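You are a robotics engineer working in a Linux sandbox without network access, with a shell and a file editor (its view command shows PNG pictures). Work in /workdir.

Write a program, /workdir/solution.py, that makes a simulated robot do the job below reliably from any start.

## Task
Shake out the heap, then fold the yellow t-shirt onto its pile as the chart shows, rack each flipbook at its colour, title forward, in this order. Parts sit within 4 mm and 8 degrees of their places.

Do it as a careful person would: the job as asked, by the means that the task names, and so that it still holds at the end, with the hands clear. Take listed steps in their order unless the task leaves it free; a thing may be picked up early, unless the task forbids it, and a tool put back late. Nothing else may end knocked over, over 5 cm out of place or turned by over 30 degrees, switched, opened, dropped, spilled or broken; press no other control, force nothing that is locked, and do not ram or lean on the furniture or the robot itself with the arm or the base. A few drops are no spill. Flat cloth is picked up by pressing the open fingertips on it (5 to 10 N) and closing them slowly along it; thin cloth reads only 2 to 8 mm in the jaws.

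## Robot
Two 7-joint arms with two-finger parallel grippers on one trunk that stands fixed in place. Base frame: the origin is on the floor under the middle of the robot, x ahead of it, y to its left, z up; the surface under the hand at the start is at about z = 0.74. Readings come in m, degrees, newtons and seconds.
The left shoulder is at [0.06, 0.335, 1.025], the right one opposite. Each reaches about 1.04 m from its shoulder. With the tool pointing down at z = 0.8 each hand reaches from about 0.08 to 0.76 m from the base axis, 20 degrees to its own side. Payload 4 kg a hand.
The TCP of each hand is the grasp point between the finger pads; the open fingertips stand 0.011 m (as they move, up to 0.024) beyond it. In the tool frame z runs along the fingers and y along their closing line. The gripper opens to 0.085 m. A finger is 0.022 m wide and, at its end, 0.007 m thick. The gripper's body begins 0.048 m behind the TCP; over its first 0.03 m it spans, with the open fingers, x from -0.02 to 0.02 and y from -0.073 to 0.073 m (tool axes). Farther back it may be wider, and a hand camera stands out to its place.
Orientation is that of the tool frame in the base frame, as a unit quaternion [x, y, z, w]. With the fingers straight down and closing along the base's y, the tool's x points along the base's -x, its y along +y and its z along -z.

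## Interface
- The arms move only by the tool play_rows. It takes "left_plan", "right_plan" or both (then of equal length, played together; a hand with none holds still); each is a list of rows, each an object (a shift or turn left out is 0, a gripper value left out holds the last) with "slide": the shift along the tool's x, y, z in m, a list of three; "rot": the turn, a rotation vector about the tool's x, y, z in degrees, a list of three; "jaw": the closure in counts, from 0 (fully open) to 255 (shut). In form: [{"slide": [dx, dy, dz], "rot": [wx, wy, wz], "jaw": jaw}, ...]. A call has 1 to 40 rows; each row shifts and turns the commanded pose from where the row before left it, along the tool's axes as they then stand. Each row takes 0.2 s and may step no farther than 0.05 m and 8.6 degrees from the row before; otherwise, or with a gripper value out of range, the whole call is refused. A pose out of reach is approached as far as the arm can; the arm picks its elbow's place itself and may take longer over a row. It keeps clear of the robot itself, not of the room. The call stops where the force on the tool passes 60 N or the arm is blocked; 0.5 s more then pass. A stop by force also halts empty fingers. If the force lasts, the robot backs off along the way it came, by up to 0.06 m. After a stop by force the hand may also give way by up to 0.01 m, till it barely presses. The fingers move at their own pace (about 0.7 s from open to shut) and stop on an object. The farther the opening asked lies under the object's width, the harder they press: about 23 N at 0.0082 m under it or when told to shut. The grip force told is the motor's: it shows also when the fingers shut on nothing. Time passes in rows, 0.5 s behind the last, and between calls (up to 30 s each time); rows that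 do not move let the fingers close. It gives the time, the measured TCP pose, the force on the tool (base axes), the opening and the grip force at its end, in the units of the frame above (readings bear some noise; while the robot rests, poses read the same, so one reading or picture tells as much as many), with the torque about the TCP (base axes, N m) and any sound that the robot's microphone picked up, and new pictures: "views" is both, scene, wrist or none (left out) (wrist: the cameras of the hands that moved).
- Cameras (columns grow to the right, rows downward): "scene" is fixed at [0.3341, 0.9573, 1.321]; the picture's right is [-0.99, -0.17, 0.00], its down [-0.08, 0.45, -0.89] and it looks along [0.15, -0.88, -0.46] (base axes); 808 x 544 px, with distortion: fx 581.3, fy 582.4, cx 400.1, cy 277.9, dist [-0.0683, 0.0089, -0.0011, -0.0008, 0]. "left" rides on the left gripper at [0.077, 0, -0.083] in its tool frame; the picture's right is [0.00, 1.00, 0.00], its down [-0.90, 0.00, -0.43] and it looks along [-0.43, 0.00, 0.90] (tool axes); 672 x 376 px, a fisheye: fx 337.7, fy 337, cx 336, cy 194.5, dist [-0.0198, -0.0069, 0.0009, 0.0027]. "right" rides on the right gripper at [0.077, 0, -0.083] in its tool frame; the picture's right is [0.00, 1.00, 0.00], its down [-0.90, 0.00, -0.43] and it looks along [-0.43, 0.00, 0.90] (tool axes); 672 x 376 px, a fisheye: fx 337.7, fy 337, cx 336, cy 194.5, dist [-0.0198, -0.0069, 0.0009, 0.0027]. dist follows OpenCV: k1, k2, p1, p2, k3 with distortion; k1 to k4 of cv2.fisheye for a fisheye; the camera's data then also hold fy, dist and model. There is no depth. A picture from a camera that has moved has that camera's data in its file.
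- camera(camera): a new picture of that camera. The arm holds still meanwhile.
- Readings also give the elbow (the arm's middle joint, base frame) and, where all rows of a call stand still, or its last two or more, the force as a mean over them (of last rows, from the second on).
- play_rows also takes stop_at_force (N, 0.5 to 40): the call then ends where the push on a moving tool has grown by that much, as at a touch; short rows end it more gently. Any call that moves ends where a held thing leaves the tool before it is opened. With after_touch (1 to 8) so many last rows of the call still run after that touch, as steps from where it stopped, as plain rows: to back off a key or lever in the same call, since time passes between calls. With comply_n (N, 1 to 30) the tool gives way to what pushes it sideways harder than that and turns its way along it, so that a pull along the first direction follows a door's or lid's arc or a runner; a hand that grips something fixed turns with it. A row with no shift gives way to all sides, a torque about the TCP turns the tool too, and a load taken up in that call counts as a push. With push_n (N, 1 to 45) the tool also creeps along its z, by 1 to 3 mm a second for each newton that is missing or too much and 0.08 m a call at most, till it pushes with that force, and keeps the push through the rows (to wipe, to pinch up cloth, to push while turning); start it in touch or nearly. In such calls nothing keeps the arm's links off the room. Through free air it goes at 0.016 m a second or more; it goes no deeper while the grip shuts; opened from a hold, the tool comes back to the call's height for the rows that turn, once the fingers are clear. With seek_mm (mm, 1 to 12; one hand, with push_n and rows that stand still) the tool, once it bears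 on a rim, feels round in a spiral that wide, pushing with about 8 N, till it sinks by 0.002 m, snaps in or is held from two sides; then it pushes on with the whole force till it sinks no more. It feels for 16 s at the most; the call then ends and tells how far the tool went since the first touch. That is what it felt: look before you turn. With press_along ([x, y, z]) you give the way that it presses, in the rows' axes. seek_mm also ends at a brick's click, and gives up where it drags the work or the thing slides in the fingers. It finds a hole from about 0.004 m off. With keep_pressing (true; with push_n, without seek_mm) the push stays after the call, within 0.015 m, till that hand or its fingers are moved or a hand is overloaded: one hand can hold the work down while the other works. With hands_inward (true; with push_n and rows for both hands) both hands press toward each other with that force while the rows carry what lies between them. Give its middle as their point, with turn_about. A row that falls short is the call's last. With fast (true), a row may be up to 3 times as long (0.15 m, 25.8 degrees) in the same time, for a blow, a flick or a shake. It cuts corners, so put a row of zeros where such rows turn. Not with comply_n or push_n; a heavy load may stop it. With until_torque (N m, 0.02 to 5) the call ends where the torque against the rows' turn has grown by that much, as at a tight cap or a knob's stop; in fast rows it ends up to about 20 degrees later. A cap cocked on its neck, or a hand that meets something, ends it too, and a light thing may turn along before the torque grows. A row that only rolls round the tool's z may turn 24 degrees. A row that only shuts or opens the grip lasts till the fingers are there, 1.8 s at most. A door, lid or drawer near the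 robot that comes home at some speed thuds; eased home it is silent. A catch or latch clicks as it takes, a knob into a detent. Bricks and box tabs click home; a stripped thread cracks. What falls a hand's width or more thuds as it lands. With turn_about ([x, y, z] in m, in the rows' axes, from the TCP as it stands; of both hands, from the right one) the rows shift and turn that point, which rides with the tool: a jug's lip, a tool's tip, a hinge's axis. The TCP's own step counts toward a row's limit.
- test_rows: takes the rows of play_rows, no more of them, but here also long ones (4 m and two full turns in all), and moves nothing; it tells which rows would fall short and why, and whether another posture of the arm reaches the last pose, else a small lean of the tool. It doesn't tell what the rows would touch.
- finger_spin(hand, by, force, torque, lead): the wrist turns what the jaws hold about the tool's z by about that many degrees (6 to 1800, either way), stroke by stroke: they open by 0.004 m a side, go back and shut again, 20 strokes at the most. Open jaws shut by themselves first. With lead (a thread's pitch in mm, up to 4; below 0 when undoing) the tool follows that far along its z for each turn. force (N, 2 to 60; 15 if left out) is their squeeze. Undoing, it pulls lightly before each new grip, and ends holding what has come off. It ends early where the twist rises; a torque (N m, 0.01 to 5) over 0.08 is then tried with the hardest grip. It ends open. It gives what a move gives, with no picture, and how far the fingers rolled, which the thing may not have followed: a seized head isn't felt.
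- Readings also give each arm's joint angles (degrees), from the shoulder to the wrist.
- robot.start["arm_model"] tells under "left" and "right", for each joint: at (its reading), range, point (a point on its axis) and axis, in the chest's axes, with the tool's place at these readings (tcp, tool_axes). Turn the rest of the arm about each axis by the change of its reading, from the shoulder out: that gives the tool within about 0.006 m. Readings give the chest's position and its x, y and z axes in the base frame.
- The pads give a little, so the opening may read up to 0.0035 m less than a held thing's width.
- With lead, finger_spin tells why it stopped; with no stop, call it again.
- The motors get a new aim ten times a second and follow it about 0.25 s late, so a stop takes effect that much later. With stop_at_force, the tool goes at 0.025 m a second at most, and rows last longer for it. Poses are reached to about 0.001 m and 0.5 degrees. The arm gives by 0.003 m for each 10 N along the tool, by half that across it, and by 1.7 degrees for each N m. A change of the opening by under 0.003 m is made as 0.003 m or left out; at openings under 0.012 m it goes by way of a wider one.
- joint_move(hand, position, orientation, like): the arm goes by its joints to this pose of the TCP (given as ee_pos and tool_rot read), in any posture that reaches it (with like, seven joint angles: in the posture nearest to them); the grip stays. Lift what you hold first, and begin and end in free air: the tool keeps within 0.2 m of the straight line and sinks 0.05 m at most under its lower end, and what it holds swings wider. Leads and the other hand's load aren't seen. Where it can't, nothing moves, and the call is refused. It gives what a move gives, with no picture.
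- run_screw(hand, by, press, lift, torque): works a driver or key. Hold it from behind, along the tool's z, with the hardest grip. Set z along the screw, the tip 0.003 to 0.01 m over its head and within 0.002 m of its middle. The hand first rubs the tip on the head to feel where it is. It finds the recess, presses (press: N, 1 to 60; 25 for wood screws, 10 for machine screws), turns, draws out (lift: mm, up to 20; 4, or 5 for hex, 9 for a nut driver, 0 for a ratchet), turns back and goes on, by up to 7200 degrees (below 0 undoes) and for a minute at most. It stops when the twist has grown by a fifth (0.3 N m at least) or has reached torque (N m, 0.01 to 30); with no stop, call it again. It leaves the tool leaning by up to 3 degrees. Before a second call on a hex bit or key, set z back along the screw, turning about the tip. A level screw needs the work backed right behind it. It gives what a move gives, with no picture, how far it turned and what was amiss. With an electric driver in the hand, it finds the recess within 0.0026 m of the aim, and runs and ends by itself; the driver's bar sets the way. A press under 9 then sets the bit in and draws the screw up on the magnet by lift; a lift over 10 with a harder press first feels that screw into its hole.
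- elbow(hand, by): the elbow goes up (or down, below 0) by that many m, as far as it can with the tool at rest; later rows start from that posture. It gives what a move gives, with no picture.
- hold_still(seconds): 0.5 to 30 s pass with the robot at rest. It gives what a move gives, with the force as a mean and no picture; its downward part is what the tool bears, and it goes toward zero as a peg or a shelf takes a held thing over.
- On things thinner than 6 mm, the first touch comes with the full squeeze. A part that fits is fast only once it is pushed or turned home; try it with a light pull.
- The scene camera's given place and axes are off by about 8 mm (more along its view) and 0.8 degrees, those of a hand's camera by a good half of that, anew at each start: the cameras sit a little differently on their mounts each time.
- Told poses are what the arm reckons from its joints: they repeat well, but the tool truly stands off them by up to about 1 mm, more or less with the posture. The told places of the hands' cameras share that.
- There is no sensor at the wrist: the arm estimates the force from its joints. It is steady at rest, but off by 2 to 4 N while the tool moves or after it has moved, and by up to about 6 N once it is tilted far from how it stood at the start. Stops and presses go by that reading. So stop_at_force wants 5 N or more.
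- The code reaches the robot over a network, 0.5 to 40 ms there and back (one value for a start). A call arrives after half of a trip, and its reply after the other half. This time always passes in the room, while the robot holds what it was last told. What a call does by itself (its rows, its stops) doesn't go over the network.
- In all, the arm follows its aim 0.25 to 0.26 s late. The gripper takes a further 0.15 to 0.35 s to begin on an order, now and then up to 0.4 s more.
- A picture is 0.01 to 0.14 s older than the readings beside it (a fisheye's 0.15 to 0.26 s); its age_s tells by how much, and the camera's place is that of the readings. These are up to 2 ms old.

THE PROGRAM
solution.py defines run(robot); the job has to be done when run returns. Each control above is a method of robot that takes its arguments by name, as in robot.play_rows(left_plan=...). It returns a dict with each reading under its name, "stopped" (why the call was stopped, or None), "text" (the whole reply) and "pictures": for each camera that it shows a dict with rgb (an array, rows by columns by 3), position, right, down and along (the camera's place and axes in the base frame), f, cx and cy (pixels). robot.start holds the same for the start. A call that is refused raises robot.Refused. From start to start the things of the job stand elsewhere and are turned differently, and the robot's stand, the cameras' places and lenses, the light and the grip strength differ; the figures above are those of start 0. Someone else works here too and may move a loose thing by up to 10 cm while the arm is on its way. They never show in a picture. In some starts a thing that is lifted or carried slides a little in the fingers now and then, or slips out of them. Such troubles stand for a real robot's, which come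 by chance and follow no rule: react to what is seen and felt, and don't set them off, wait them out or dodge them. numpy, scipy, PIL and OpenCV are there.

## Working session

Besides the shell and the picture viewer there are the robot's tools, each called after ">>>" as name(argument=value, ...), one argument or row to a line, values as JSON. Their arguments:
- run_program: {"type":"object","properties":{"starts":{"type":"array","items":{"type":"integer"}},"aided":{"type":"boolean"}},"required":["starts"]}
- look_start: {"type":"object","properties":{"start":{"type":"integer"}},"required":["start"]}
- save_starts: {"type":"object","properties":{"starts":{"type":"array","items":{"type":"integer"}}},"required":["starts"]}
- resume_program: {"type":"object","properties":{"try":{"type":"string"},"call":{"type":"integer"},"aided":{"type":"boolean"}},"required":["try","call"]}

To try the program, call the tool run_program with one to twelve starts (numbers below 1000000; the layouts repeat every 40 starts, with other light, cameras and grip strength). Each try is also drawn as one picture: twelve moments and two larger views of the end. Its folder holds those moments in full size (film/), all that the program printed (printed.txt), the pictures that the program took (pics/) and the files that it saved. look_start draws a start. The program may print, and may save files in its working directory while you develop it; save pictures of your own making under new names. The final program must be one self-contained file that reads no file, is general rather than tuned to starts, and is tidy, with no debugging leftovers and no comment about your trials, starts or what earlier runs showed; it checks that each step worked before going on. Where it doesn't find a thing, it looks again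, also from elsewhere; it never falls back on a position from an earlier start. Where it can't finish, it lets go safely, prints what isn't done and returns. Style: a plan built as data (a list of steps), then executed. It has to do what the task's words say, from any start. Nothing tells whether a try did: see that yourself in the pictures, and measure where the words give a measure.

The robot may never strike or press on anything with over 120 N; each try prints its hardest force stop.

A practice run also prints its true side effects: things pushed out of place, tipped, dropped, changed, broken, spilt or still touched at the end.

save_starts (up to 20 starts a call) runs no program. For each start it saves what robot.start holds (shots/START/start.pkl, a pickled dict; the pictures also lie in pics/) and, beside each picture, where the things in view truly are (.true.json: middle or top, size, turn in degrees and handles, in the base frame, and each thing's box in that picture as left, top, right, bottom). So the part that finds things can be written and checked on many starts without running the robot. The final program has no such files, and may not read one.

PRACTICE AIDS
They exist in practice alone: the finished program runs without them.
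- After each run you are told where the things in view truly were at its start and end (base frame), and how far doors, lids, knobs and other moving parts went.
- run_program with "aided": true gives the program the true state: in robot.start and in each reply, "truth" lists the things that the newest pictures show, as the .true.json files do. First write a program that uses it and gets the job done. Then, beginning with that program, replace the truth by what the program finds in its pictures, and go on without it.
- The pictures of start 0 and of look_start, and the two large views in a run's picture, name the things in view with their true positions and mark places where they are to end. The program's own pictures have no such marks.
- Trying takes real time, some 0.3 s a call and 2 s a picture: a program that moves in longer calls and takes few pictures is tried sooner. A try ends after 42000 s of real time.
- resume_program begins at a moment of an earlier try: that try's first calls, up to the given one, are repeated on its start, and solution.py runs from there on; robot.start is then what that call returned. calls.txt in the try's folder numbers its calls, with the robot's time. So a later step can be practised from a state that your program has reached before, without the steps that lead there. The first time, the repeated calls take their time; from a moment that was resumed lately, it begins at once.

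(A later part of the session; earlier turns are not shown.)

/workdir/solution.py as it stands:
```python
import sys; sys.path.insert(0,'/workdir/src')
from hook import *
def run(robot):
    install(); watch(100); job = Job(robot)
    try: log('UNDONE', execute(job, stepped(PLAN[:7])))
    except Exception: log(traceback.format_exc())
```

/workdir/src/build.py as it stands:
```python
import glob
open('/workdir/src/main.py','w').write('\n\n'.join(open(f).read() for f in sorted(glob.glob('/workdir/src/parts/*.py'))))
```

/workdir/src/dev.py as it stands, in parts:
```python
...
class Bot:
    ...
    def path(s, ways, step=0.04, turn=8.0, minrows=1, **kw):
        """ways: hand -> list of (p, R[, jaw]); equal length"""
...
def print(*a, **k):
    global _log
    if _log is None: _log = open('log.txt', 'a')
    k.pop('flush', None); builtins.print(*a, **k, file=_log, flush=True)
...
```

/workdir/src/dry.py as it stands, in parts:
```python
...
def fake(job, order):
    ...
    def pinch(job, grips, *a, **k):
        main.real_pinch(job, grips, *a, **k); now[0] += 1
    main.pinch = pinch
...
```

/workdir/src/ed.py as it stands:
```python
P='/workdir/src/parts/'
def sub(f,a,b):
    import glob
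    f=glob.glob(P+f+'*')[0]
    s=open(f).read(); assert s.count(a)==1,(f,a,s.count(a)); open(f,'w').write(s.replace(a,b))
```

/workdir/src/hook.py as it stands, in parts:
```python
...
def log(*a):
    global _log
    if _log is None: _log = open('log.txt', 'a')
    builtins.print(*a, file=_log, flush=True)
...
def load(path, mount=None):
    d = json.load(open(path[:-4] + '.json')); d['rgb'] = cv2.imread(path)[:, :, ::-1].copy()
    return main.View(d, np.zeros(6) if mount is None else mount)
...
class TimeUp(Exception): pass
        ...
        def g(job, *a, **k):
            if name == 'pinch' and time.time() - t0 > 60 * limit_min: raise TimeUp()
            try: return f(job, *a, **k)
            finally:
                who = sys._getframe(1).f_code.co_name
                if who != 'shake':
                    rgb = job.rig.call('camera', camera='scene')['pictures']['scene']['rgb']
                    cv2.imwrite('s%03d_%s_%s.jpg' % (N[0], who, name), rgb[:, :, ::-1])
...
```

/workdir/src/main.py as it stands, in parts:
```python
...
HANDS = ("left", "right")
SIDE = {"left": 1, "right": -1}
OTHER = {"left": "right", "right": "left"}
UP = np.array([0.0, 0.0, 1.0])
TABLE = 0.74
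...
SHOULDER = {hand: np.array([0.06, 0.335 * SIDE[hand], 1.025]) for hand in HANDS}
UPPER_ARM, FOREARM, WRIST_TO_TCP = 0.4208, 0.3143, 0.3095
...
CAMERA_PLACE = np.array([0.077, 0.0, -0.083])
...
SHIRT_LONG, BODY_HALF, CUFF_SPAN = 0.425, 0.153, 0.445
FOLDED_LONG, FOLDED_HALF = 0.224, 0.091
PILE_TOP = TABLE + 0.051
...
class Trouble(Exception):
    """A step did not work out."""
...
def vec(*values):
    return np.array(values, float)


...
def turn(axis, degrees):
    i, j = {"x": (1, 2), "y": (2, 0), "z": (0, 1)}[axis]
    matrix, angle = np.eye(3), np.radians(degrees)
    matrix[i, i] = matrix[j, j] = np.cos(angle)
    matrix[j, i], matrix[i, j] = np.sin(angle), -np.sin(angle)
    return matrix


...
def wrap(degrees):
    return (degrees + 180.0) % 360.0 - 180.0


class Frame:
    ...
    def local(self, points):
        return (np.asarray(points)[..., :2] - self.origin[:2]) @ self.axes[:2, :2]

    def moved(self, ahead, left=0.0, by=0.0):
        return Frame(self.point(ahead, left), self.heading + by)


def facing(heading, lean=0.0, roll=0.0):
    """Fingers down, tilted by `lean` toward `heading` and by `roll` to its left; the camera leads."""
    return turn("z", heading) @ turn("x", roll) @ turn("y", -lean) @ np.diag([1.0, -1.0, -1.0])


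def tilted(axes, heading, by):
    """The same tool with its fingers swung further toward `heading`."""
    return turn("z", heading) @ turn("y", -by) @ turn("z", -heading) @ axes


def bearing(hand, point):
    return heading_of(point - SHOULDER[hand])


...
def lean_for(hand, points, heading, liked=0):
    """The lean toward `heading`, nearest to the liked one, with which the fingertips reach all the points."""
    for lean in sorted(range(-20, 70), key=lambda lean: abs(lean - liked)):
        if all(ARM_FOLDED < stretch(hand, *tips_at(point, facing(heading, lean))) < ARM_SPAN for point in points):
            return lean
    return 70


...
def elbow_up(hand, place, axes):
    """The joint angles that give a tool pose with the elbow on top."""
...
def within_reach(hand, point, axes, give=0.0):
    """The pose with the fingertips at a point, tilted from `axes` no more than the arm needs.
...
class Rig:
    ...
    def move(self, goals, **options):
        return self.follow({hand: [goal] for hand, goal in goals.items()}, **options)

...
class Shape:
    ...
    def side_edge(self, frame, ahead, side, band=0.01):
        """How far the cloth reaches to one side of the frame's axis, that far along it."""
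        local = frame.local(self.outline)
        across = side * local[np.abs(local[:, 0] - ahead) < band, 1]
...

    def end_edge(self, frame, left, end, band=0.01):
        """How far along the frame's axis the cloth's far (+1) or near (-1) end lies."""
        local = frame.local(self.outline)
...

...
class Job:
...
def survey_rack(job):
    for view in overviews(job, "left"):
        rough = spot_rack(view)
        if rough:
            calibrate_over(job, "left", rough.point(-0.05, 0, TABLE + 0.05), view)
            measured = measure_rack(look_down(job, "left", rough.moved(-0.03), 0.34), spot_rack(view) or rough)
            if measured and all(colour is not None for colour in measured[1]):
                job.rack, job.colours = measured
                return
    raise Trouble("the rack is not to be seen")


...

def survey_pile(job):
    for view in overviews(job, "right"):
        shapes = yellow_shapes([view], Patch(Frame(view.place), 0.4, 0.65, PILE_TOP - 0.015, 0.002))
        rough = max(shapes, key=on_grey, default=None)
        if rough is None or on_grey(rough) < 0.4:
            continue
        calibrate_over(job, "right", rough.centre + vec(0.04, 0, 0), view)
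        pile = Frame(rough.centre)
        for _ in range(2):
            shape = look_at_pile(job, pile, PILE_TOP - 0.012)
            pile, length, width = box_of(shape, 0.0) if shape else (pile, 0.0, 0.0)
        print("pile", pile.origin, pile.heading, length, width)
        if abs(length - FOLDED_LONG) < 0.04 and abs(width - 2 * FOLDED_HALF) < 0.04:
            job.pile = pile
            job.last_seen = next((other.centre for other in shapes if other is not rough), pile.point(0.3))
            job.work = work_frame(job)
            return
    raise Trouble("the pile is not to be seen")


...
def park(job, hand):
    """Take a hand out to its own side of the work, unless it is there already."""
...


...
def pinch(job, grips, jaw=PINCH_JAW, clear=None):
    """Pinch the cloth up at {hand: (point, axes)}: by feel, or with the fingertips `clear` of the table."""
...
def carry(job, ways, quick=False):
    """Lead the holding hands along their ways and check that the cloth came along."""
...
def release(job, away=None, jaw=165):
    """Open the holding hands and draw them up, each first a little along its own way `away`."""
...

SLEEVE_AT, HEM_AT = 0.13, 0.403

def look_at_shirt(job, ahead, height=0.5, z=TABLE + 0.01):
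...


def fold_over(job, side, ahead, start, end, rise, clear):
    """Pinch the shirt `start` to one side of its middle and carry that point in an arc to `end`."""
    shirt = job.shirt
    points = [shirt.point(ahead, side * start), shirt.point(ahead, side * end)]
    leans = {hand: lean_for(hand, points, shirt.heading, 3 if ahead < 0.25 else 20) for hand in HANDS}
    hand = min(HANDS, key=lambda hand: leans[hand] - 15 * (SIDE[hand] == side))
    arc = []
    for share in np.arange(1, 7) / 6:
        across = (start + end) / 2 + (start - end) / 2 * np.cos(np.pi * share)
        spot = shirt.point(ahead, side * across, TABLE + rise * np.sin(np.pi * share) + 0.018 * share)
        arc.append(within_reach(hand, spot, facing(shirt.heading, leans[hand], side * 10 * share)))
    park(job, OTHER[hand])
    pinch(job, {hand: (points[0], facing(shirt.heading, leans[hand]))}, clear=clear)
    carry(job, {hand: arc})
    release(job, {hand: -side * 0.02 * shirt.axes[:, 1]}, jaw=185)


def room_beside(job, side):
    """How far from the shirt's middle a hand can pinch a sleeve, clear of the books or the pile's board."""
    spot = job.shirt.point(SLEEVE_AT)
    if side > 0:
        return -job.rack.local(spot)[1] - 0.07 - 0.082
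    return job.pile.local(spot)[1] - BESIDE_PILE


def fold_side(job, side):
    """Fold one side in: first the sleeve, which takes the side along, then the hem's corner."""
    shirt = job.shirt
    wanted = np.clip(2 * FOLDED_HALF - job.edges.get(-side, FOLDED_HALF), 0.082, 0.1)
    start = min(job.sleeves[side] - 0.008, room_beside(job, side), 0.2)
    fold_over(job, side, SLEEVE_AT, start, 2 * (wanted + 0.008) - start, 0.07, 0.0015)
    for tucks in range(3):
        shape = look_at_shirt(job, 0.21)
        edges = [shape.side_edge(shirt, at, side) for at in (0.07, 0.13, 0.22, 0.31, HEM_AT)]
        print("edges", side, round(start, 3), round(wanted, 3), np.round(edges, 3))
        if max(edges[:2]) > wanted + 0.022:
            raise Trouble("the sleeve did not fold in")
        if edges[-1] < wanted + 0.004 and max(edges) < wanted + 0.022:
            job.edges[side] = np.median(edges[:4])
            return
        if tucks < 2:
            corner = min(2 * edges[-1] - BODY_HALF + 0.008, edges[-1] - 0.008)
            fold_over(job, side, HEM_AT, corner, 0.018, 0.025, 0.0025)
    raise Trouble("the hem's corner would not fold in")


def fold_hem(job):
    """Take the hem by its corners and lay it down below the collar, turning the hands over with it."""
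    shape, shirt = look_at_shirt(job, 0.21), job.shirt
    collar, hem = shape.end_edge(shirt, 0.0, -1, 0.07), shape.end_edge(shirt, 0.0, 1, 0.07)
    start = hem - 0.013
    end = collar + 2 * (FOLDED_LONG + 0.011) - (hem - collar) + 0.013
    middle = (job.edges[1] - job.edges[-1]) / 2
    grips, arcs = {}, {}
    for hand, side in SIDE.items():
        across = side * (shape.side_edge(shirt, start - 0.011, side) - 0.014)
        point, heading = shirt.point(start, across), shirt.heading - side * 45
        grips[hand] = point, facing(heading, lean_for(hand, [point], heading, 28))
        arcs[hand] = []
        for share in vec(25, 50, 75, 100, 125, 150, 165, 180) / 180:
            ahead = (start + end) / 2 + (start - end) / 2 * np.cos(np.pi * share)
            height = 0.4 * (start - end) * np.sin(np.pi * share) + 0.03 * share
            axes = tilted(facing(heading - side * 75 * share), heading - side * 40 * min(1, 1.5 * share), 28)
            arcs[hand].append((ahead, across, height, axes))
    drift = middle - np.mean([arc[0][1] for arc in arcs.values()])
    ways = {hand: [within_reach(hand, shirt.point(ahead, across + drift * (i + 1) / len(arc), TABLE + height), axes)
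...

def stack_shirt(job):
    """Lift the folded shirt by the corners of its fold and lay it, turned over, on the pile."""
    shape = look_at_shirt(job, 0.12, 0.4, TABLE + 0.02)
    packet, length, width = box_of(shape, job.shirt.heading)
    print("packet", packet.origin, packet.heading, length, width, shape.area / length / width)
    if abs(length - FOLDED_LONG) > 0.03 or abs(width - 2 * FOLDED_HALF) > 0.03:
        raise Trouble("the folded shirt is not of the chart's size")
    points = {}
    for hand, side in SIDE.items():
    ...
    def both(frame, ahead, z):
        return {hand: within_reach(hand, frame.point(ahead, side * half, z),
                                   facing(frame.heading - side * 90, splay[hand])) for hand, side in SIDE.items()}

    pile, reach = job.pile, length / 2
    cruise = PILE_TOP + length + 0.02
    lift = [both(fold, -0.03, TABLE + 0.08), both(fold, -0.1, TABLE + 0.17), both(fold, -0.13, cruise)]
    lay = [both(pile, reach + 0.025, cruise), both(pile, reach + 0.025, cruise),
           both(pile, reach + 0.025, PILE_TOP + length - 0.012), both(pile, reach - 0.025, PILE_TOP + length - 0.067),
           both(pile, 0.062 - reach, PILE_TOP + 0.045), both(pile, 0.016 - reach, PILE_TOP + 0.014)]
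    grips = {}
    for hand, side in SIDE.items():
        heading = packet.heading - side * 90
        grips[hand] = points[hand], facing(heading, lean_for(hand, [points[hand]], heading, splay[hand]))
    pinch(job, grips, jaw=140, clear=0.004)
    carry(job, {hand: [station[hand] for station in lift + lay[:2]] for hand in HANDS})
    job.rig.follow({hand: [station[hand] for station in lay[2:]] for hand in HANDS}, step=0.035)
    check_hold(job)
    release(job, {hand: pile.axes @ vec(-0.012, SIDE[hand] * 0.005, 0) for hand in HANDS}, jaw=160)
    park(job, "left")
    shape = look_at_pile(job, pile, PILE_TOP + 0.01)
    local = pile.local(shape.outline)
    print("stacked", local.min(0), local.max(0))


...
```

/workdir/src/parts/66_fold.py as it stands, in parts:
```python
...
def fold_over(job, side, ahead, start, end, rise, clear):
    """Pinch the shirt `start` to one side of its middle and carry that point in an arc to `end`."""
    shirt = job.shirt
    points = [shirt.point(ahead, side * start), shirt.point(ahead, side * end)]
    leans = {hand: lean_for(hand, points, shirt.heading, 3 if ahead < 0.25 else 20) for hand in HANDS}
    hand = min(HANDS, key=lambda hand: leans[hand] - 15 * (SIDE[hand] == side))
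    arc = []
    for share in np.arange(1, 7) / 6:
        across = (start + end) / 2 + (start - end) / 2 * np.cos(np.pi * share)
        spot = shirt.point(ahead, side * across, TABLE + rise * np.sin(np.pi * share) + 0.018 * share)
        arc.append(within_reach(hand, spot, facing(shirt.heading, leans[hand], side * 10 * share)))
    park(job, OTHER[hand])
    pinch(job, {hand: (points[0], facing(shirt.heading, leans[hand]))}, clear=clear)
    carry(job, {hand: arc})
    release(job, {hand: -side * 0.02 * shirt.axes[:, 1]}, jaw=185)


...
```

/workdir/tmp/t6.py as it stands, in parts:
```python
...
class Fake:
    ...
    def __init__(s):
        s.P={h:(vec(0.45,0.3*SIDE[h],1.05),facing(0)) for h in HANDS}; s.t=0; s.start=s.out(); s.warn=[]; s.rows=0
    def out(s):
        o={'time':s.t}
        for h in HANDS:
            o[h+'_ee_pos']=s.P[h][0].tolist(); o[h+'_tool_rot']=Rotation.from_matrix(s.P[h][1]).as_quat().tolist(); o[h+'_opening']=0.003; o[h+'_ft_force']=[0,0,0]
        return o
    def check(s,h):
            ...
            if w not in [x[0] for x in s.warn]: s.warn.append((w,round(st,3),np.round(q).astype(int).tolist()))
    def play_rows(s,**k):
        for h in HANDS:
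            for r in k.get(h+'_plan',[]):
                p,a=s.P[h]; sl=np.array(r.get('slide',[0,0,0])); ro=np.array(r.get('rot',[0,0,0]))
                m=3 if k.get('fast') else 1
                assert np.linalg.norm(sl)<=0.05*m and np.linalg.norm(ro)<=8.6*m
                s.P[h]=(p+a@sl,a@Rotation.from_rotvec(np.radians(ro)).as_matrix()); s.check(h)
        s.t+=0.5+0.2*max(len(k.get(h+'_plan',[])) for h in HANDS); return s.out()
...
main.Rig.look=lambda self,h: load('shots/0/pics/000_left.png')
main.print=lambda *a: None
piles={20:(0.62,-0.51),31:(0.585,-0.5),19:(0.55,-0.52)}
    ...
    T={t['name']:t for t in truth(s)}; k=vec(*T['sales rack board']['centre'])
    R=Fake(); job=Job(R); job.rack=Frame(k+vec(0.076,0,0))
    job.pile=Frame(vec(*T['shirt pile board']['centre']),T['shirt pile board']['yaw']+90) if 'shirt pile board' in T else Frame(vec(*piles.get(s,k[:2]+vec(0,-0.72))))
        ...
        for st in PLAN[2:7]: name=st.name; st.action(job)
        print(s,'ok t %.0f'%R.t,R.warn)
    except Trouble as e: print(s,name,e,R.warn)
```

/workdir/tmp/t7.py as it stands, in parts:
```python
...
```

View /workdir/tmp/m.png

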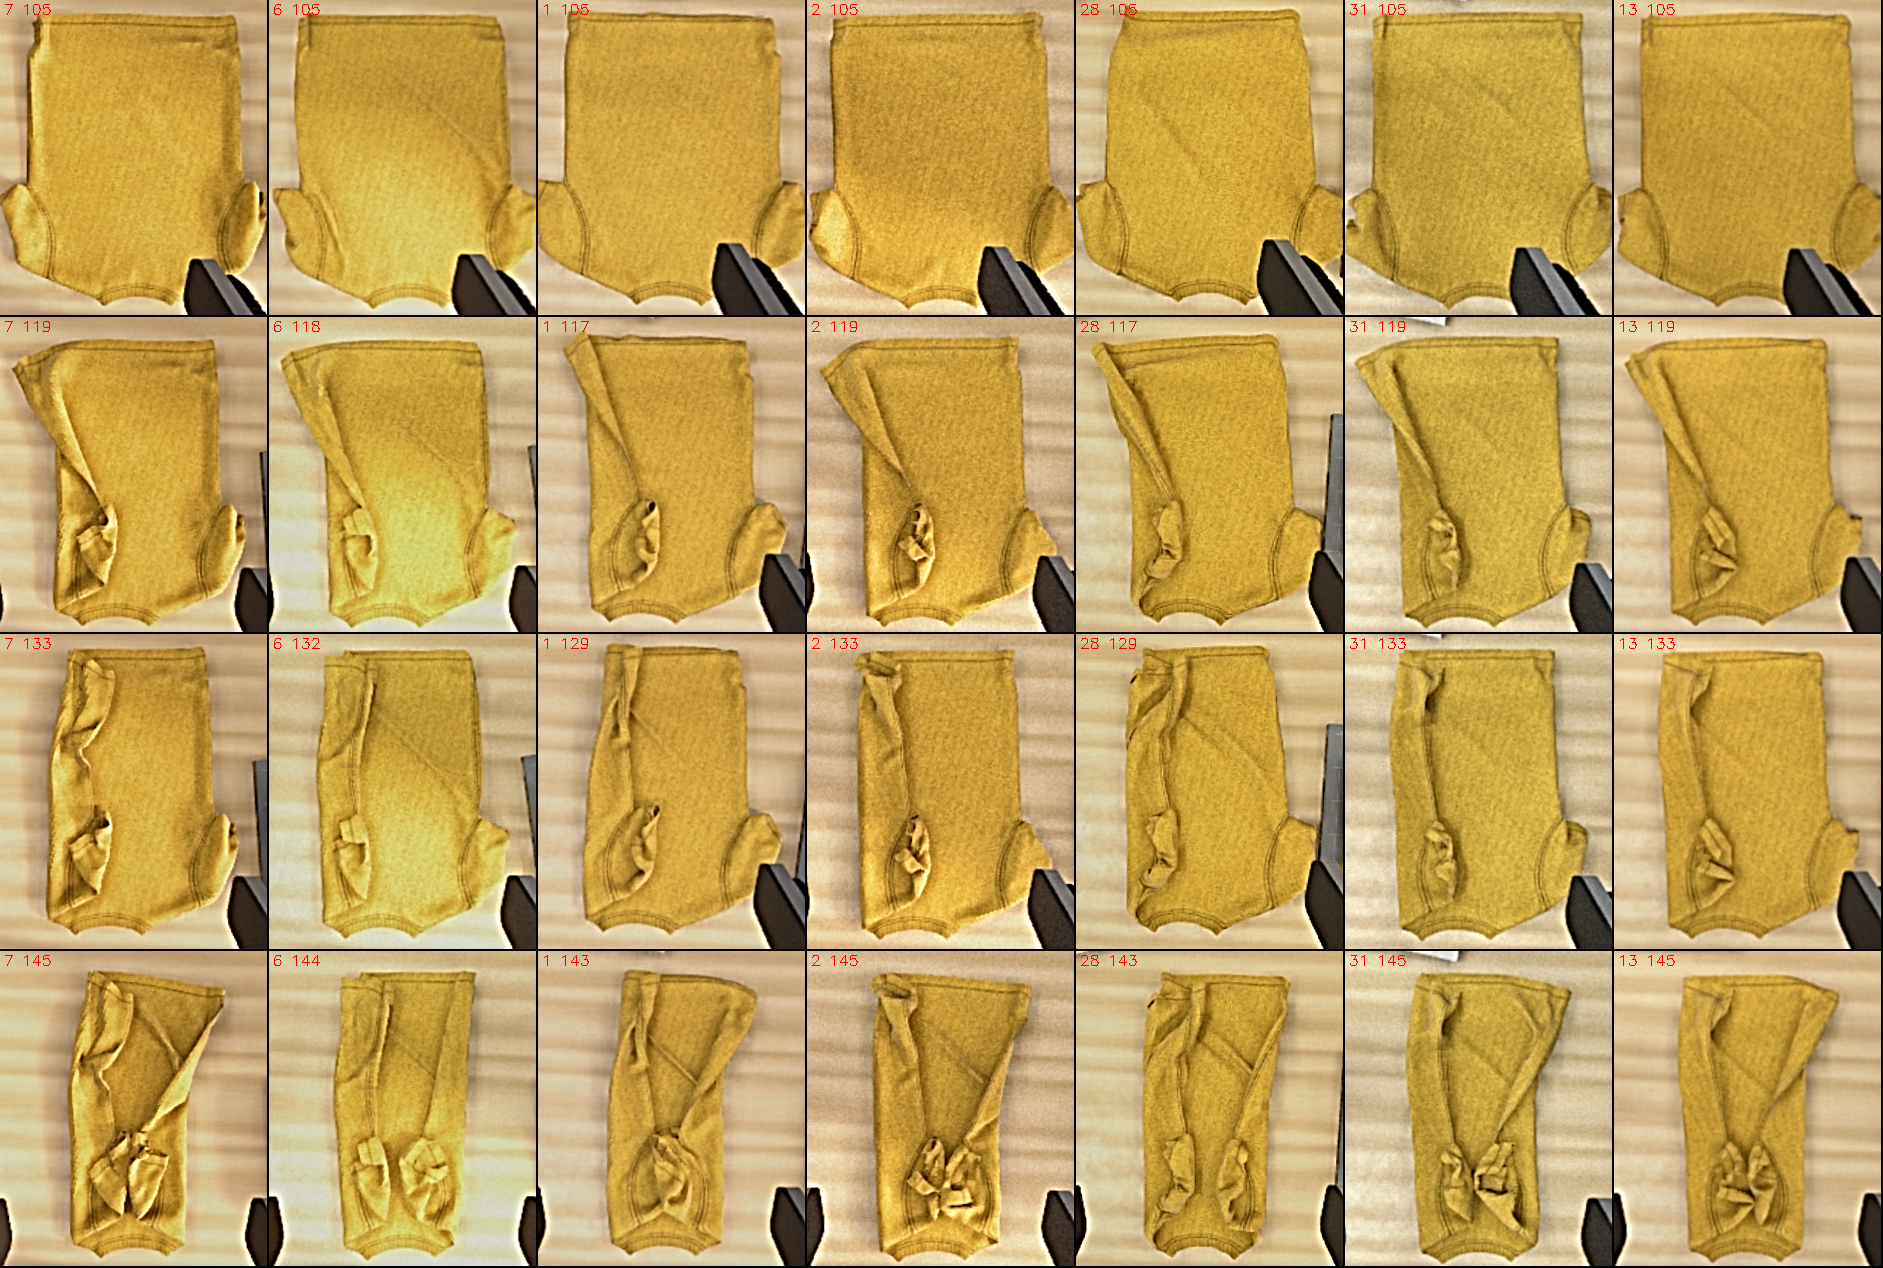

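```bash
cd /workdir; cat > tmp/t9.py <<'E'
import sys; sys.path.insert(0,'/workdir/src')
from hook import *
import re,glob
run=sys.argv[1]
for s in sys.argv[2].split(','):
    L=open(f'runs/{run}_start{s}/log.txt').read(); job=pickle.load(open(sorted(glob.glob(f'runs/{run}_start{s}/job*.pkl'))[-1],'rb'))
    if job['shirt'] is None: continue
    R=[(int(m.group(1)),m.group(2),m.group(3),eval(m.group(4))) for m in re.finditer(r"\n(\d+) camera (\w+) (\S+)[^\n]*\n\s+TRUTH (\{.*\})",L)]
    print('==',s)
    for n,c,w,t in R[-int(sys.argv[3]):]:
        if 'stack' in w and c=='scene' or 'pile' in w:
            f=job['pile'] if np.linalg.norm(job['pile'].local(t['centre']))<0.2 else job['shirt']
        else: f=job['shirt']
        o=np.array(t['own_corners']); l=np.c_[f.local(o),o[:,2]-TABLE]
        print(n,c[0],w[:28].ljust(28),'top',round(t['top_z']-TABLE,3),np.round(l*1000).astype(int).tolist())
E
python3 tmp/t9.py 023 13,31,7,6 10
```

```text
== 13
157 r look<look_down<observe<look_ top 0.041 [[404, 24, 8], [399, -11, 23], [122, -48, 14], [104, 26, 14]]
160 r look<look_down<observe<look_ top 0.041 [[404, 24, 8], [399, -11, 23], [122, -48, 14], [104, 26, 14]]
165 s fold_hem<execute<run         top 0.041 [[420, 31, 9], [410, -14, 13], [125, -47, 14], [109, 26, 14]]
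167 s fold_hem<execute<run         top 0.045 [[33, 49, 14], [44, -62, 17], [124, -47, 13], [110, 26, 12]]
170 s fold_hem<execute<run         top 0.043 [[33, 49, 11], [42, -61, 14], [124, -47, 13], [110, 26, 12]]
174 r look<look_down<observe<look_ top 0.043 [[33, 49, 11], [42, -61, 14], [124, -47, 13], [110, 26, 12]]
179 s stack_shirt<execute<run      top 0.042 [[44, 55, 12], [53, -67, 16], [130, -48, 13], [117, 25, 13]]
181 s stack_shirt<execute<run      top 0.315 [[121, 85, 114], [122, -82, 128], [127, -47, 171], [125, 38, 168]]
185 s stack_shirt<execute<run      top 0.087 [[54, 95, 46], [29, -117, 51], [15, -45, 57], [27, 41, 62]]
189 r look<look_down<look_at_pile< top 0.087 [[54, 95, 46], [29, -117, 51], [15, -45, 57], [27, 41, 62]]
== 31
157 r look<look_down<observe<look_ top 0.039 [[403, 21, 11], [405, -6, 17], [134, -42, 26], [107, 28, 18]]
160 r look<look_down<observe<look_ top 0.039 [[403, 21, 11], [405, -6, 17], [134, -42, 26], [107, 28, 18]]
165 s fold_hem<execute<run         top 0.038 [[414, 23, 13], [414, -13, 15], [138, -42, 26], [111, 28, 18]]
167 s fold_hem<execute<run         top 0.04 [[43, 27, 11], [54, -42, 5], [138, -42, 25], [110, 28, 17]]
170 s fold_hem<execute<run         top 0.04 [[44, 27, 8], [55, -42, 6], [138, -42, 25], [110, 28, 17]]
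174 r look<look_down<observe<look_ top 0.04 [[44, 27, 8], [55, -42, 6], [138, -42, 25], [110, 28, 17]]
179 s stack_shirt<execute<run      top 0.043 [[59, 33, 11], [67, -42, 12], [149, -41, 24], [122, 30, 18]]
181 s stack_shirt<execute<run      top 0.325 [[133, 63, 135], [114, -61, 122], [114, -34, 190], [113, 39, 183]]
185 s stack_shirt<execute<run      top 0.088 [[53, 72, 61], [52, -58, 63], [11, -32, 62], [15, 30, 65]]
189 r look<look_down<look_at_pile< top 0.088 [[53, 72, 61], [52, -58, 63], [11, -32, 62], [15, 30, 65]]
== 7
157 r look<look_down<observe<look_ top 0.036 [[393, -6, 18], [395, -17, 26], [139, -54, 17], [120, 44, 19]]
160 r look<look_down<observe<look_ top 0.036 [[393, -6, 18], [395, -17, 26], [139, -54, 17], [120, 44, 19]]
165 s fold_hem<execute<run         top 0.036 [[407, -3, 16], [407, -14, 17], [143, -53, 17], [124, 45, 20]]
167 s fold_hem<execute<run         top 0.046 [[43, 29, 15], [37, -46, 12], [142, -52, 11], [124, 40, 16]]
170 s fold_hem<execute<run         top 0.045 [[42, 29, 15], [36, -45, 11], [142, -52, 11], [124, 40, 17]]
174 r look<look_down<observe<look_ top 0.045 [[42, 29, 15], [36, -45, 11], [142, -52, 11], [124, 40, 17]]
179 s stack_shirt<execute<run      top 0.046 [[54, 34, 16], [46, -46, 12], [151, -51, 11], [134, 40, 17]]
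181 s stack_shirt<execute<run      top 0.314 [[118, 62, 119], [106, -72, 122], [128, -60, 190], [117, 48, 172]]
185 s stack_shirt<execute<run      top 0.084 [[51, 77, 62], [58, -92, 55], [15, -52, 70], [39, 37, 53]]
189 r look<look_down<look_at_pile< top 0.084 [[51, 77, 62], [58, -92, 55], [15, -52, 70], [39, 37, 53]]
== 6
156 r look<look_down<observe<look_ top 0.04 [[413, 10, 10], [419, 3, 32], [129, -51, 25], [137, 61, 18]]
159 r look<look_down<observe<look_ top 0.04 [[413, 10, 10], [419, 3, 32], [129, -51, 25], [137, 61, 18]]
164 s fold_hem<execute<run         top 0.034 [[423, 21, 14], [427, -11, 24], [131, -50, 25], [139, 59, 18]]
166 s fold_hem<execute<run         top 0.046 [[50, 12, 18], [43, -43, 14], [128, -48, 20], [136, 59, 15]]
169 s fold_hem<execute<run         top 0.046 [[51, 14, 13], [43, -44, 14], [129, -49, 20], [137, 59, 15]]
173 r look<look_down<observe<look_ top 0.046 [[51, 14, 13], [43, -44, 14], [129, -49, 20], [137, 59, 15]]
178 s stack_shirt<execute<run      top 0.045 [[61, 22, 16], [56, -48, 20], [141, -50, 20], [144, 60, 14]]
180 s stack_shirt<execute<run      top 0.328 [[113, 57, 134], [113, -57, 141], [125, -40, 202], [126, 73, 209]]
184 s stack_shirt<execute<run      top 0.093 [[36, 65, 55], [32, -55, 52], [1, -39, 68], [-9, 83, 68]]
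188 r look<look_down<look_at_pile< top 0.093 [[36, 65, 55], [32, -55, 52], [1, -39, 68], [-9, 83, 68]]
```

```bash
cd /workdir; cp -r src/parts tmp/parts_023
python3 - <<'E'
import sys; sys.path.insert(0,'/workdir/src')
from ed import sub
sub('60','''        if rough:
            calibrate_over''','''        if rough:
            job.work = rough.moved(-0.236, -0.35)
            park(job, "right")
            calibrate_over''')
sub('60','''def survey_pile(job):
''','''def survey_pile(job):
    park(job, "left")
''')
s=open('src/parts/66_fold.py').read()
a=s.index('def fold_over'); b=s.index('def room_beside')
s=s[:a]+'''def level_grip(hand, points, heading, lean):
    """A tool that reaches all the points, turned as little as may be from `heading`; None if there is none."""
    for by in range(0, 36, 5):
        turned = heading + np.clip(wrap(bearing(hand, points[0]) - heading), -by, by)
        needed = lean_for(hand, points, turned, lean)
        if needed <= 30 + by * 0.7:
            return turned, needed
    return None


def fold_over(job, side, moves, clear):
    """Pinch the shirt's side and carry it over in arcs; `moves` gives each hand's start, end and grip."""
    grips, arcs = {}, {}
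    for hand, (start, end, (heading, lean)) in moves.items():
        grips[hand] = start, facing(heading, lean)
        arcs[hand] = []
        for share in np.arange(1, 7) / 6:
            height = 0.37 * np.linalg.norm(end - start) * np.sin(np.pi * share) + 0.02 * share
            spot = (start + end) / 2 + (start - end) / 2 * np.cos(np.pi * share) + height * UP
            arcs[hand].append(within_reach(hand, spot, facing(heading, lean, side * 10 * share)))
    pinch(job, grips, clear=clear)
    carry(job, arcs)
    release(job, {hand: -side * 0.02 * job.shirt.axes[:, 1] for hand in moves}, jaw=185)


def fold_alone(job, side, start, end, lean, clear):
    """Carry one point of a side over, with the hand that reaches it best."""
    leans = {hand: lean_for(hand, [start, end], job.shirt.heading, lean) for hand in HANDS}
    hand = min(HANDS, key=lambda hand: leans[hand] - 15 * (SIDE[hand] == side))
    fold_over(job, side, {hand: (start, end, (job.shirt.heading, leans[hand]))}, clear)


'''+s[b:]
a=s.index('def fold_side'); b=s.index('def stack_shirt')
s=s[:a]+'''def fold_side(job, side):
    """Fold one side in by its sleeve and its hem corner: both at once where the far hand reaches across."""
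    shirt, near = job.shirt, "left" if side > 0 else "right"
    wanted = np.clip(2 * FOLDED_HALF - job.edges.get(-side, FOLDED_HALF), 0.082, 0.1)
    shape = look_at_shirt(job, 0.21)
    start = min(job.sleeves[side] - 0.008, room_beside(job, side), 0.2)
    sleeve = [shirt.point(SLEEVE_AT, side * across) for across in (start, 2 * (wanted + 0.008) - start)]
    hem_at = shape.end_edge(shirt, side * 0.125, 1) - 0.02
    tucked = shirt.point(hem_at - 0.014, -side * HEM_OVERLAP)
    corner = [shirt.point(hem_at, side * (shape.side_edge(shirt, hem_at, side) - 0.01)), tucked]
    grips = level_grip(near, sleeve, shirt.heading, 12), level_grip(OTHER[near], corner, shirt.heading, 15)
    print("side grips", grips)
    if all(grips):
        fold_over(job, side, {near: (*sleeve, grips[0]), OTHER[near]: (*corner, grips[1])}, 0.0015)
    else:
        fold_alone(job, side, *sleeve, 3, 0.0015)
    for tucks in range(3):
        shape = look_at_shirt(job, 0.21)
        edges = [shape.side_edge(shirt, at, side) for at in (0.07, 0.13, 0.22, 0.31, hem_at)]
        print("edges", side, round(start, 3), round(wanted, 3), np.round(edges, 3))
        if max(edges[:2]) > wanted + 0.022:
            raise Trouble("the sleeve did not fold in")
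        if edges[-1] < wanted and max(edges) < wanted + 0.022:
            job.edges[side] = np.median(edges[:3])
            return
        if tucks < 2:
            across = min(2 * edges[-1] - BODY_HALF + 0.008, edges[-1] - 0.008)
            fold_alone(job, side, shirt.point(hem_at, side * across), tucked, 20, 0.0025)
    raise Trouble("the hem's corner would not fold in")


def fold_hem(job):
    """Take the hem where the side flaps lie on it and lay it down below the collar, turning it over."""
    shape, shirt = look_at_shirt(job, 0.21), job.shirt
    collar, hem = shape.end_edge(shirt, 0.0, -1, 0.07), shape.end_edge(shirt, 0.0, 1, 0.04)
    start = hem - 0.019
    end = collar + 2 * (FOLDED_LONG + 0.004) - (hem - collar) + 0.019
    first = (shape.side_edge(shirt, start - 0.011, 1) - shape.side_edge(shirt, start - 0.011, -1)) / 2
    last = (job.edges[1] - job.edges[-1]) / 2
    hands = HANDS if TWO_HANDED_HEM else [min(HANDS, key=lambda hand: abs(bearing(hand, shirt.point(start)) + SIDE[hand] * 35))]
    offset, lean = (0.042, 38) if TWO_HANDED_HEM else (0.0, 20)
    grips, arcs = {}, {}
    for hand in hands:
        side = SIDE[hand]
        point, heading = shirt.point(start, first + side * offset), shirt.heading - side * 45
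        grips[hand] = point, facing(heading, lean_for(hand, [point], heading, lean))
        arcs[hand] = []
        for share in vec(25, 50, 75, 100, 125, 150, 165, 180) / 180:
            ahead = (start + end) / 2 + (start - end) / 2 * np.cos(np.pi * share)
            height = 0.4 * (start - end) * np.sin(np.pi * share) + 0.03 * share
            axes = tilted(facing(heading - side * 75 * share), heading - side * 40 * min(1, 1.5 * share), lean)
            spot = shirt.point(ahead, first + (last - first) * share + side * offset, TABLE + height)
            arcs[hand].append(within_reach(hand, spot, axes))
    pinch(job, grips, jaw=125, clear=0.003)
    carry(job, arcs)
    release(job, {hand: shirt.axes @ vec(-0.02, 0, 0) for hand in hands}, jaw=175)


'''+s[b:]
s=s.replace("SLEEVE_AT, HEM_AT = 0.13, 0.403","SLEEVE_AT, HEM_OVERLAP = 0.13, 0.022\nTWO_HANDED_HEM = False\nSTROKE = False")
s=s.replace('''    release(job, {hand: pile.axes @ vec(-0.012, SIDE[hand] * 0.005, 0) for hand in HANDS}, jaw=160)''','''    release(job, {hand: pile.axes @ (vec(-0.04, 0, -0.008) if STROKE else vec(-0.012, SIDE[hand] * 0.005, 0)) for hand in HANDS}, jaw=160)''')
s=s.replace("both(pile, 0.062 - reach, PILE_TOP + 0.045), both(pile, 0.016 - reach, PILE_TOP + 0.014)]","both(pile, 0.065 - reach, PILE_TOP + 0.045), both(pile, 0.017 - reach, PILE_TOP + 0.014)]")
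open('src/parts/66_fold.py','w').write(s)
s=open('src/dry.py').read()
s=s.replace("""        main.real_pinch(job, grips, *a, **k); now[0] += 1""","""        main.real_pinch(job, grips, *a, **k); now[0] += 1 + (len(grips) == 2 and order[now[0] + 1] in ('l1', 'r1'))""").replace("0.075","0.064")
open('src/dry.py','w').write(s)
s=open('tmp/t6.py').read()
s=s.replace("""    def play_rows(s,**k):""","""    def clear(s):
        pts={}
        for h in HANDS:
            p,a=s.P[h]; w=p-WRIST_TO_TCP*a[:,2]; q=elbow_up(h,p,a); e=SHOULDER[h]+UPPER_ARM*(turn('z',-SIDE[h]*q[0])@turn('y',q[1]))[:,2]
            t=np.linspace(0,1,12)[:,None]; g=p-0.085*a[:,2]
            P=[np.c_[SHOULDER[h]+t*(e-SHOULDER[h]),[0.047]*12],np.c_[e+t*(w-e),[0.045]*12],np.c_[w+t*(g-w),[0.042]*12],np.c_[p+a@CAMERA_PLACE-0.01*a[:,2]+(2*t-1)*0.05*a[:,1],[0.018]*12]]
            pts[h]=np.vstack(P)
        A,B=pts['left'],pts['right']; d=(np.linalg.norm(A[:,None,:3]-B[None,:,:3],axis=2)-A[:,None,3]-B[None,:,3]).min()
        f=sys._getframe(1); n=[]
        while f:
            if f.f_code.co_filename.endswith('main.py'): n.append(f.f_code.co_name)
            f=f.f_back
        s.gap[n[-1]]=min(s.gap.get(n[-1],9),round(float(d),3))
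    def play_rows(s,**k):""").replace("s.rows=0","s.gap={}")
s=s.replace("""        for h in HANDS:
            for r in k.get(h+'_plan',[]):
""","""        for i in range(max(len(k.get(h+'_plan',[])) for h in HANDS)):
          s.clear()
          for h in HANDS:
            for r in k.get(h+'_plan',[])[i:i+1]:
""").replace("print(s,'ok t %.0f'%R.t,R.warn)","print(s,'ok',list(R.gap.values()),G,[w[0] for w in R.warn if 'fold_hem' not in w[0][1]])").replace("main.print=lambda *a: None","G=[]\nmain.print=lambda *a: G.append([g and (round(g[0]),g[1]) for g in a[1]]) if a[0]=='side grips' else None\nmain.TWO_HANDED_HEM=True").replace("R=Fake();","G.clear(); R=Fake();").replace("print(s,name,e,R.warn)","print(s,name,e,list(R.gap.values()),G)")
open('tmp/t6.py','w').write(s)
E
python3 src/build.py; python3 tmp/t6.py
```

```text
0 ok [0.124, 0.015, -0.008, 0.059] [[(2, 12), (17, 37)], [(2, 12), (2, 23)]] []
1 ok [0.125, 0.033, -0.008, 0.059] [[(2, 12), (27, 46)], [(2, 12), (-18, 43)]] []
2 ok [0.124, 0.036, -0.008, 0.059] [[(2, 12), (2, 15)], [(2, 8), (-13, 38)]] []
3 ok [0.124, 0.005, -0.008, 0.059] [[(2, 12), (2, 25)], [(2, 12), (-8, 37)]] []
4 ok [0.125, 0.021, -0.008, 0.059] [[(2, 12), (2, 15)], [(2, 12), (-18, 42)]] []
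5 ok [0.125, 0.021, -0.008, 0.059] [[(2, 12), (17, 36)], [(2, 12), (-13, 36)]] []
6 ok [0.123, 0.024, -0.008, 0.059] [[(2, 12), (2, 26)], [(2, 12), (2, 22)]] []
7 ok [0.123, 0.042, -0.008, 0.059] [[(2, 12), (2, 15)], [(2, 12), (-8, 33)]] []
8 ok [0.124, 0.028, -0.008, 0.059] [[(2, 12), (2, 15)], [(2, 12), (-8, 37)]] []
9 ok [0.124, 0.038, -0.008, 0.059] [[(2, 12), (2, 15)], [(2, 8), (-13, 37)]] []
10 ok [0.124, 0.005, -0.008, 0.059] [[(2, 12), (2, 25)], [(2, 12), (-8, 37)]] []
11 ok [0.124, 0.028, -0.008, 0.059] [[(2, 12), (2, 15)], [(2, 12), (-8, 37)]] []
12 ok [0.123, 0.031, -0.008, 0.059] [[(2, 12), (2, 29)], [(2, 12), (2, 19)]] []
13 ok [0.124, 0.004, -0.008, 0.059] [[(2, 12), (2, 26)], [(2, 12), (-8, 37)]] []
14 ok [0.125, 0.012, -0.008, 0.059] [[(2, 12), (17, 39)], [(2, 12), (-8, 36)]] []
15 ok [0.125, 0.008, -0.008, 0.059] [[(2, 12), (17, 40)], [(2, 12), (-28, 50)]] []
16 ok [0.124, 0.004, -0.008, 0.059] [[(2, 12), (2, 26)], [(2, 12), (-8, 37)]] []
17 ok [0.124, 0.005, -0.008, 0.059] [[(2, 12), (2, 27)], [(2, 12), (-8, 35)]] []
18 turn the shirt over onto its pile the left hand cannot reach [ 0.64 -0.66  1.04] [0.146, -0.03, 0.003] [[(-3, 30), (2, 15)], [(2, 12), None]]
19 ok [0.126, -0.006, -0.008, 0.059] [[(2, 12), (2, 22)], [(2, 12), None]] []
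20 turn the shirt over onto its pile the left hand cannot reach [ 0.76 -0.44  1.04] [0.132, -0.009, -0.007] [[(2, 12), (7, 31)], [(2, 12), None]]
21 ok [0.123, 0.041, -0.008, 0.059] [[(2, 12), (2, 15)], [(2, 8), (-8, 33)]] []
22 ok [0.124, 0.017, -0.008, 0.059] [[(2, 12), (12, 34)], [(2, 12), (2, 28)]] []
23 ok [0.124, 0.004, -0.008, 0.059] [[(2, 12), (2, 26)], [(2, 12), (-8, 37)]] []
24 ok [0.128, 0.007, -0.008, 0.04] [[(2, 7), None], [(2, 12), (2, 15)]] []
25 ok [0.124, 0.038, -0.008, 0.059] [[(2, 12), (2, 15)], [(2, 8), (-13, 37)]] []
26 ok [0.125, 0.021, -0.008, 0.059] [[(2, 12), (17, 36)], [(2, 12), (-13, 36)]] []
27 ok [0.124, 0.006, -0.008, 0.059] [[(2, 12), (2, 26)], [(2, 12), (-8, 35)]] []
28 ok [0.125, 0.032, -0.008, 0.059] [[(2, 12), (22, 40)], [(2, 12), (-8, 34)]] []
29 ok [0.125, -0.002, -0.008, 0.059] [[(2, 12), (2, 15)], [(2, 12), (-28, 46)]] []
30 ok [0.124, 0.028, -0.008, 0.059] [[(2, 12), (2, 15)], [(2, 12), (-8, 37)]] []
31 ok [0.128, -0.006, -0.008, 0.059] [[(2, 12), (12, 34)], [(2, 12), None]] []
32 ok [0.102, 0.028, -0.008, 0.059] [[(2, 12), (2, 24)], [(2, 12), (2, 23)]] []
33 ok [0.125, 0.027, -0.008, 0.059] [[(2, 12), (2, 15)], [(2, 12), (-23, 45)]] []
34 ok [0.126, 0.02, -0.008, 0.059] [[(2, 12), (2, 15)], [(2, 12), (-28, 48)]] []
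35 ok [0.125, -0.002, -0.008, 0.059] [[(2, 12), (22, 43)], [(2, 12), (-3, 32)]] []
36 ok [0.124, 0.004, -0.008, 0.059] [[(2, 12), (2, 26)], [(2, 12), (-8, 37)]] []
37 ok [0.119, -0.059, -0.008, 0.05] [[(2, 8), None], [(7, 28), (2, 15)]] []
38 ok [0.124, 0.004, -0.008, 0.059] [[(2, 12), (2, 26)], [(2, 12), (-8, 37)]] []
39 ok [0.122, 0.045, -0.008, 0.059] [[(2, 8), (7, 29)], [(2, 12), (2, 15)]] []
```

```bash
cd /workdir; python3 - <<'E'
import sys; sys.path.insert(0,'/workdir/src')
from ed import sub
s=open('src/parts/66_fold.py').read()
a=s.index('def level_grip'); b=s.index('def fold_over')
s=s[:a]+'''def side_grip(job, hand, points, lean):
    """The heading and lean of a hand that comes from its own side and reaches all the points, or None."""
    for by in (20, 28, 36):
        heading = job.shirt.heading - SIDE[hand] * by
        needed = lean_for(hand, points, heading, lean)
        if needed <= 20 + by:
            return heading, needed
    return None


'''+s[b:]
open('src/parts/66_fold.py','w').write(s)
sub('66','''            arcs[hand].append(within_reach(hand, spot, facing(heading, lean, side * 10 * share)))
''','''            turned = heading + 1.5 * share * (job.shirt.heading - heading)
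            arcs[hand].append(within_reach(hand, spot, tilted(facing(turned), heading, lean)))
''')
sub('66','level_grip(near, sleeve, shirt.heading, 12), level_grip(OTHER[near], corner, shirt.heading, 15)','side_grip(job, near, sleeve, 20), side_grip(job, OTHER[near], corner, 15)')
sub('66','(0.042, 38)','(0.045, 40)')
E
python3 src/build.py; python3 tmp/t6.py
```

```text
0 ok [0.124, 0.059, 0.004, 0.059] [[(-18, 20), (22, 36)], [(22, 20), (-18, 20)]] []
1 ok [0.125, 0.056, 0.004, 0.059] [[(-18, 20), (30, 46)], [(22, 20), (-26, 41)]] []
2 ok [0.124, 0.042, 0.004, 0.059] [[(-18, 20), (22, 15)], [(22, 9), (-18, 35)]] []
3 ok [0.124, 0.066, 0.004, 0.059] [[(-18, 20), (22, 21)], [(22, 20), (-18, 33)]] []
4 ok [0.125, 0.064, 0.004, 0.059] [[(-18, 20), (22, 15)], [(22, 19), (-26, 38)]] []
5 ok [0.125, 0.059, 0.004, 0.059] [[(-18, 20), (22, 35)], [(22, 20), (-18, 35)]] []
6 ok [0.123, 0.101, 0.004, 0.059] [[(-18, 19), (22, 21)], [(22, 20), (-18, 18)]] []
7 ok [0.123, 0.074, 0.004, 0.059] [[(-18, 20), (22, 15)], [(22, 18), (-18, 29)]] []
8 ok [0.124, 0.065, 0.004, 0.059] [[(-18, 20), (22, 15)], [(22, 18), (-18, 32)]] []
9 ok [0.124, 0.045, 0.004, 0.059] [[(-18, 20), (22, 15)], [(22, 9), (-18, 34)]] []
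10 ok [0.124, 0.066, 0.004, 0.059] [[(-18, 20), (22, 21)], [(22, 20), (-18, 33)]] []
11 ok [0.124, 0.065, 0.004, 0.059] [[(-18, 20), (22, 15)], [(22, 18), (-18, 32)]] []
12 ok [0.123, 0.099, 0.004, 0.059] [[(-18, 19), (22, 23)], [(22, 20), (-18, 16)]] []
13 ok [0.124, 0.066, 0.004, 0.059] [[(-18, 20), (22, 22)], [(22, 20), (-18, 33)]] []
14 ok [0.125, 0.058, 0.004, 0.059] [[(-18, 20), (22, 37)], [(22, 20), (-18, 33)]] []
15 ok [0.125, 0.048, 0.004, 0.059] [[(-18, 20), (22, 39)], [(22, 20), (-34, 49)]] []
16 ok [0.124, 0.066, 0.004, 0.059] [[(-18, 20), (22, 22)], [(22, 20), (-18, 33)]] []
17 ok [0.124, 0.069, 0.004, 0.059] [[(-18, 20), (22, 22)], [(22, 20), (-18, 32)]] []
18 turn the shirt over onto its pile the left hand cannot reach [ 0.64 -0.66  1.04] [0.146, 0.019, 0.012] [[(-18, 20), (22, 15)], [(22, 20), None]]
19 ok [0.126, 0.061, 0.004, 0.059] [[(-18, 20), (22, 20)], [(22, 20), None]] []
20 turn the shirt over onto its pile the left hand cannot reach [ 0.76 -0.44  1.04] [0.132, 0.06, 0.004] [[(-18, 20), (22, 29)], [(22, 20), None]]
21 ok [0.123, 0.061, 0.004, 0.059] [[(-18, 20), (22, 15)], [(22, 9), (-18, 29)]] []
22 ok [0.124, 0.082, 0.004, 0.059] [[(-18, 20), (22, 31)], [(22, 20), (-18, 23)]] []
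23 ok [0.124, 0.066, 0.004, 0.059] [[(-18, 20), (22, 22)], [(22, 20), (-18, 33)]] []
24 ok [0.128, 0.026, 0.004, 0.04] [[(-18, 7), None], [(22, 20), (-18, 15)]] []
25 ok [0.124, 0.045, 0.004, 0.059] [[(-18, 20), (22, 15)], [(22, 9), (-18, 34)]] []
26 ok [0.125, 0.059, 0.004, 0.059] [[(-18, 20), (22, 35)], [(22, 20), (-18, 35)]] []
27 ok [0.124, 0.069, 0.004, 0.059] [[(-18, 20), (22, 22)], [(22, 20), (-18, 32)]] []
28 ok [0.125, 0.059, 0.004, 0.059] [[(-18, 20), (22, 40)], [(22, 20), (-18, 31)]] []
29 ok [0.125, 0.051, 0.004, 0.059] [[(-18, 20), (22, 15)], [(22, 20), (-26, 47)]] []
30 ok [0.124, 0.065, 0.004, 0.059] [[(-18, 20), (22, 15)], [(22, 18), (-18, 32)]] []
31 ok [0.128, 0.066, 0.004, 0.059] [[(-18, 20), (22, 33)], [(22, 20), None]] []
32 ok [0.102, 0.104, 0.004, 0.059] [[(-18, 19), (22, 20)], [(22, 20), (-18, 18)]] []
33 ok [0.125, 0.056, 0.004, 0.059] [[(-18, 20), (22, 15)], [(22, 20), (-26, 43)]] []
34 ok [0.126, 0.063, 0.004, 0.059] [[(-18, 20), (22, 15)], [(22, 20), (-34, 45)]] []
35 ok [0.125, 0.06, 0.004, 0.059] [[(-18, 20), (30, 41)], [(22, 20), (-18, 29)]] []
36 ok [0.124, 0.066, 0.004, 0.059] [[(-18, 20), (22, 22)], [(22, 20), (-18, 33)]] []
37 ok [0.119, -0.001, 0.004, 0.05] [[(-18, 9), None], [(22, 20), (-18, 15)]] []
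38 ok [0.124, 0.066, 0.004, 0.059] [[(-18, 20), (22, 22)], [(22, 20), (-18, 33)]] []
39 ok [0.122, 0.081, 0.004, 0.059] [[(-18, 8), (22, 23)], [(22, 20), (-18, 15)]] []
```

```bash
cd /workdir; python3 - <<'E'
import sys; sys.path.insert(0,'/workdir/src')
from ed import sub
s=open('src/parts/66_fold.py').read()
a=s.index('def side_grip'); b=s.index('def fold_over')
s=s[:a]+'''def side_grip(job, hand, points, lean, turns):
    """The heading and lean of a hand that comes from its own side and reaches all the points, or None."""
    for by in turns:
        heading = job.shirt.heading - SIDE[hand] * by
        needed = lean_for(hand, points, heading, lean)
        if needed <= min(20 + abs(by), 58) or by == turns[-1] and needed < 56:
            return heading, needed
    return None


def side_moves(job, side, sleeve, corner):
    """Share a side between the hands: the far hand takes the hem's corner or, if that is too far, the sleeve."""
    near, far = HANDS[::side]
    grip = side_grip(job, far, corner, 15, (20, 28, 36))
    if grip:
        return {near: (*sleeve, side_grip(job, near, sleeve, 20, (20,))), far: (*corner, grip)}
    grips = side_grip(job, far, sleeve, 40, (36, 48, 60)), side_grip(job, near, corner, 25, (10,))
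    if not all(grips):
        raise Trouble("the hands do not both reach the shirt's side")
    return {far: (*sleeve, grips[0]), near: (*corner, grips[1])}


'''+s[b:]
open('src/parts/66_fold.py','w').write(s)
sub('66','''    grips = side_grip(job, near, sleeve, 20), side_grip(job, OTHER[near], corner, 15)
    print("side grips", grips)
    if all(grips):
        fold_over(job, side, {near: (*sleeve, grips[0]), OTHER[near]: (*corner, grips[1])}, 0.0015)
    else:
        fold_alone(job, side, *sleeve, 3, 0.0015)
''','''    print("side grips", [move[2] for move in side_moves(job, side, sleeve, corner).values()])
    fold_over(job, side, side_moves(job, side, sleeve, corner), 0.0015)
''')
sub('66','''shirt, near = job.shirt, "left" if side > 0 else "right"''','shirt = job.shirt')
sub('66',': both at once where the far hand reaches across.',', both at once.')
E
python3 src/build.py; python3 tmp/t6.py 18 19 20 31 24 37 15 34 1
```

```text
18 turn the shirt over onto its pile the left hand cannot reach [ 0.64 -0.66  1.04] [0.146, 0.019, 0.012] [[(-18, 20), (22, 15)], [(-58, 55), (12, 25)]]
19 ok [0.126, 0.053, 0.004, 0.059] [[(-18, 20), (22, 20)], [(-34, 40), (12, 25)]] []
20 turn the shirt over onto its pile the left hand cannot reach [ 0.76 -0.44  1.04] [0.132, 0.044, 0.004] [[(-18, 20), (22, 29)], [(-34, 40), (12, 25)]]
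31 ok [0.128, 0.059, 0.004, 0.059] [[(-18, 20), (22, 33)], [(-34, 40), (12, 25)]] []
24 ok [0.128, -0.021, 0.004, 0.04] [[(38, 40), (-8, 25)], [(22, 20), (-18, 15)]] []
37 ok [0.119, -0.009, 0.004, 0.05] [[(50, 55), (-8, 25)], [(22, 20), (-18, 15)]] []
15 ok [0.125, 0.048, 0.004, 0.059] [[(-18, 20), (22, 39)], [(22, 20), (-34, 49)]] []
34 ok [0.126, 0.063, 0.004, 0.059] [[(-18, 20), (22, 15)], [(22, 20), (-34, 45)]] []
1 ok [0.125, 0.056, 0.004, 0.059] [[(-18, 20), (30, 46)], [(22, 20), (-26, 41)]] []
```

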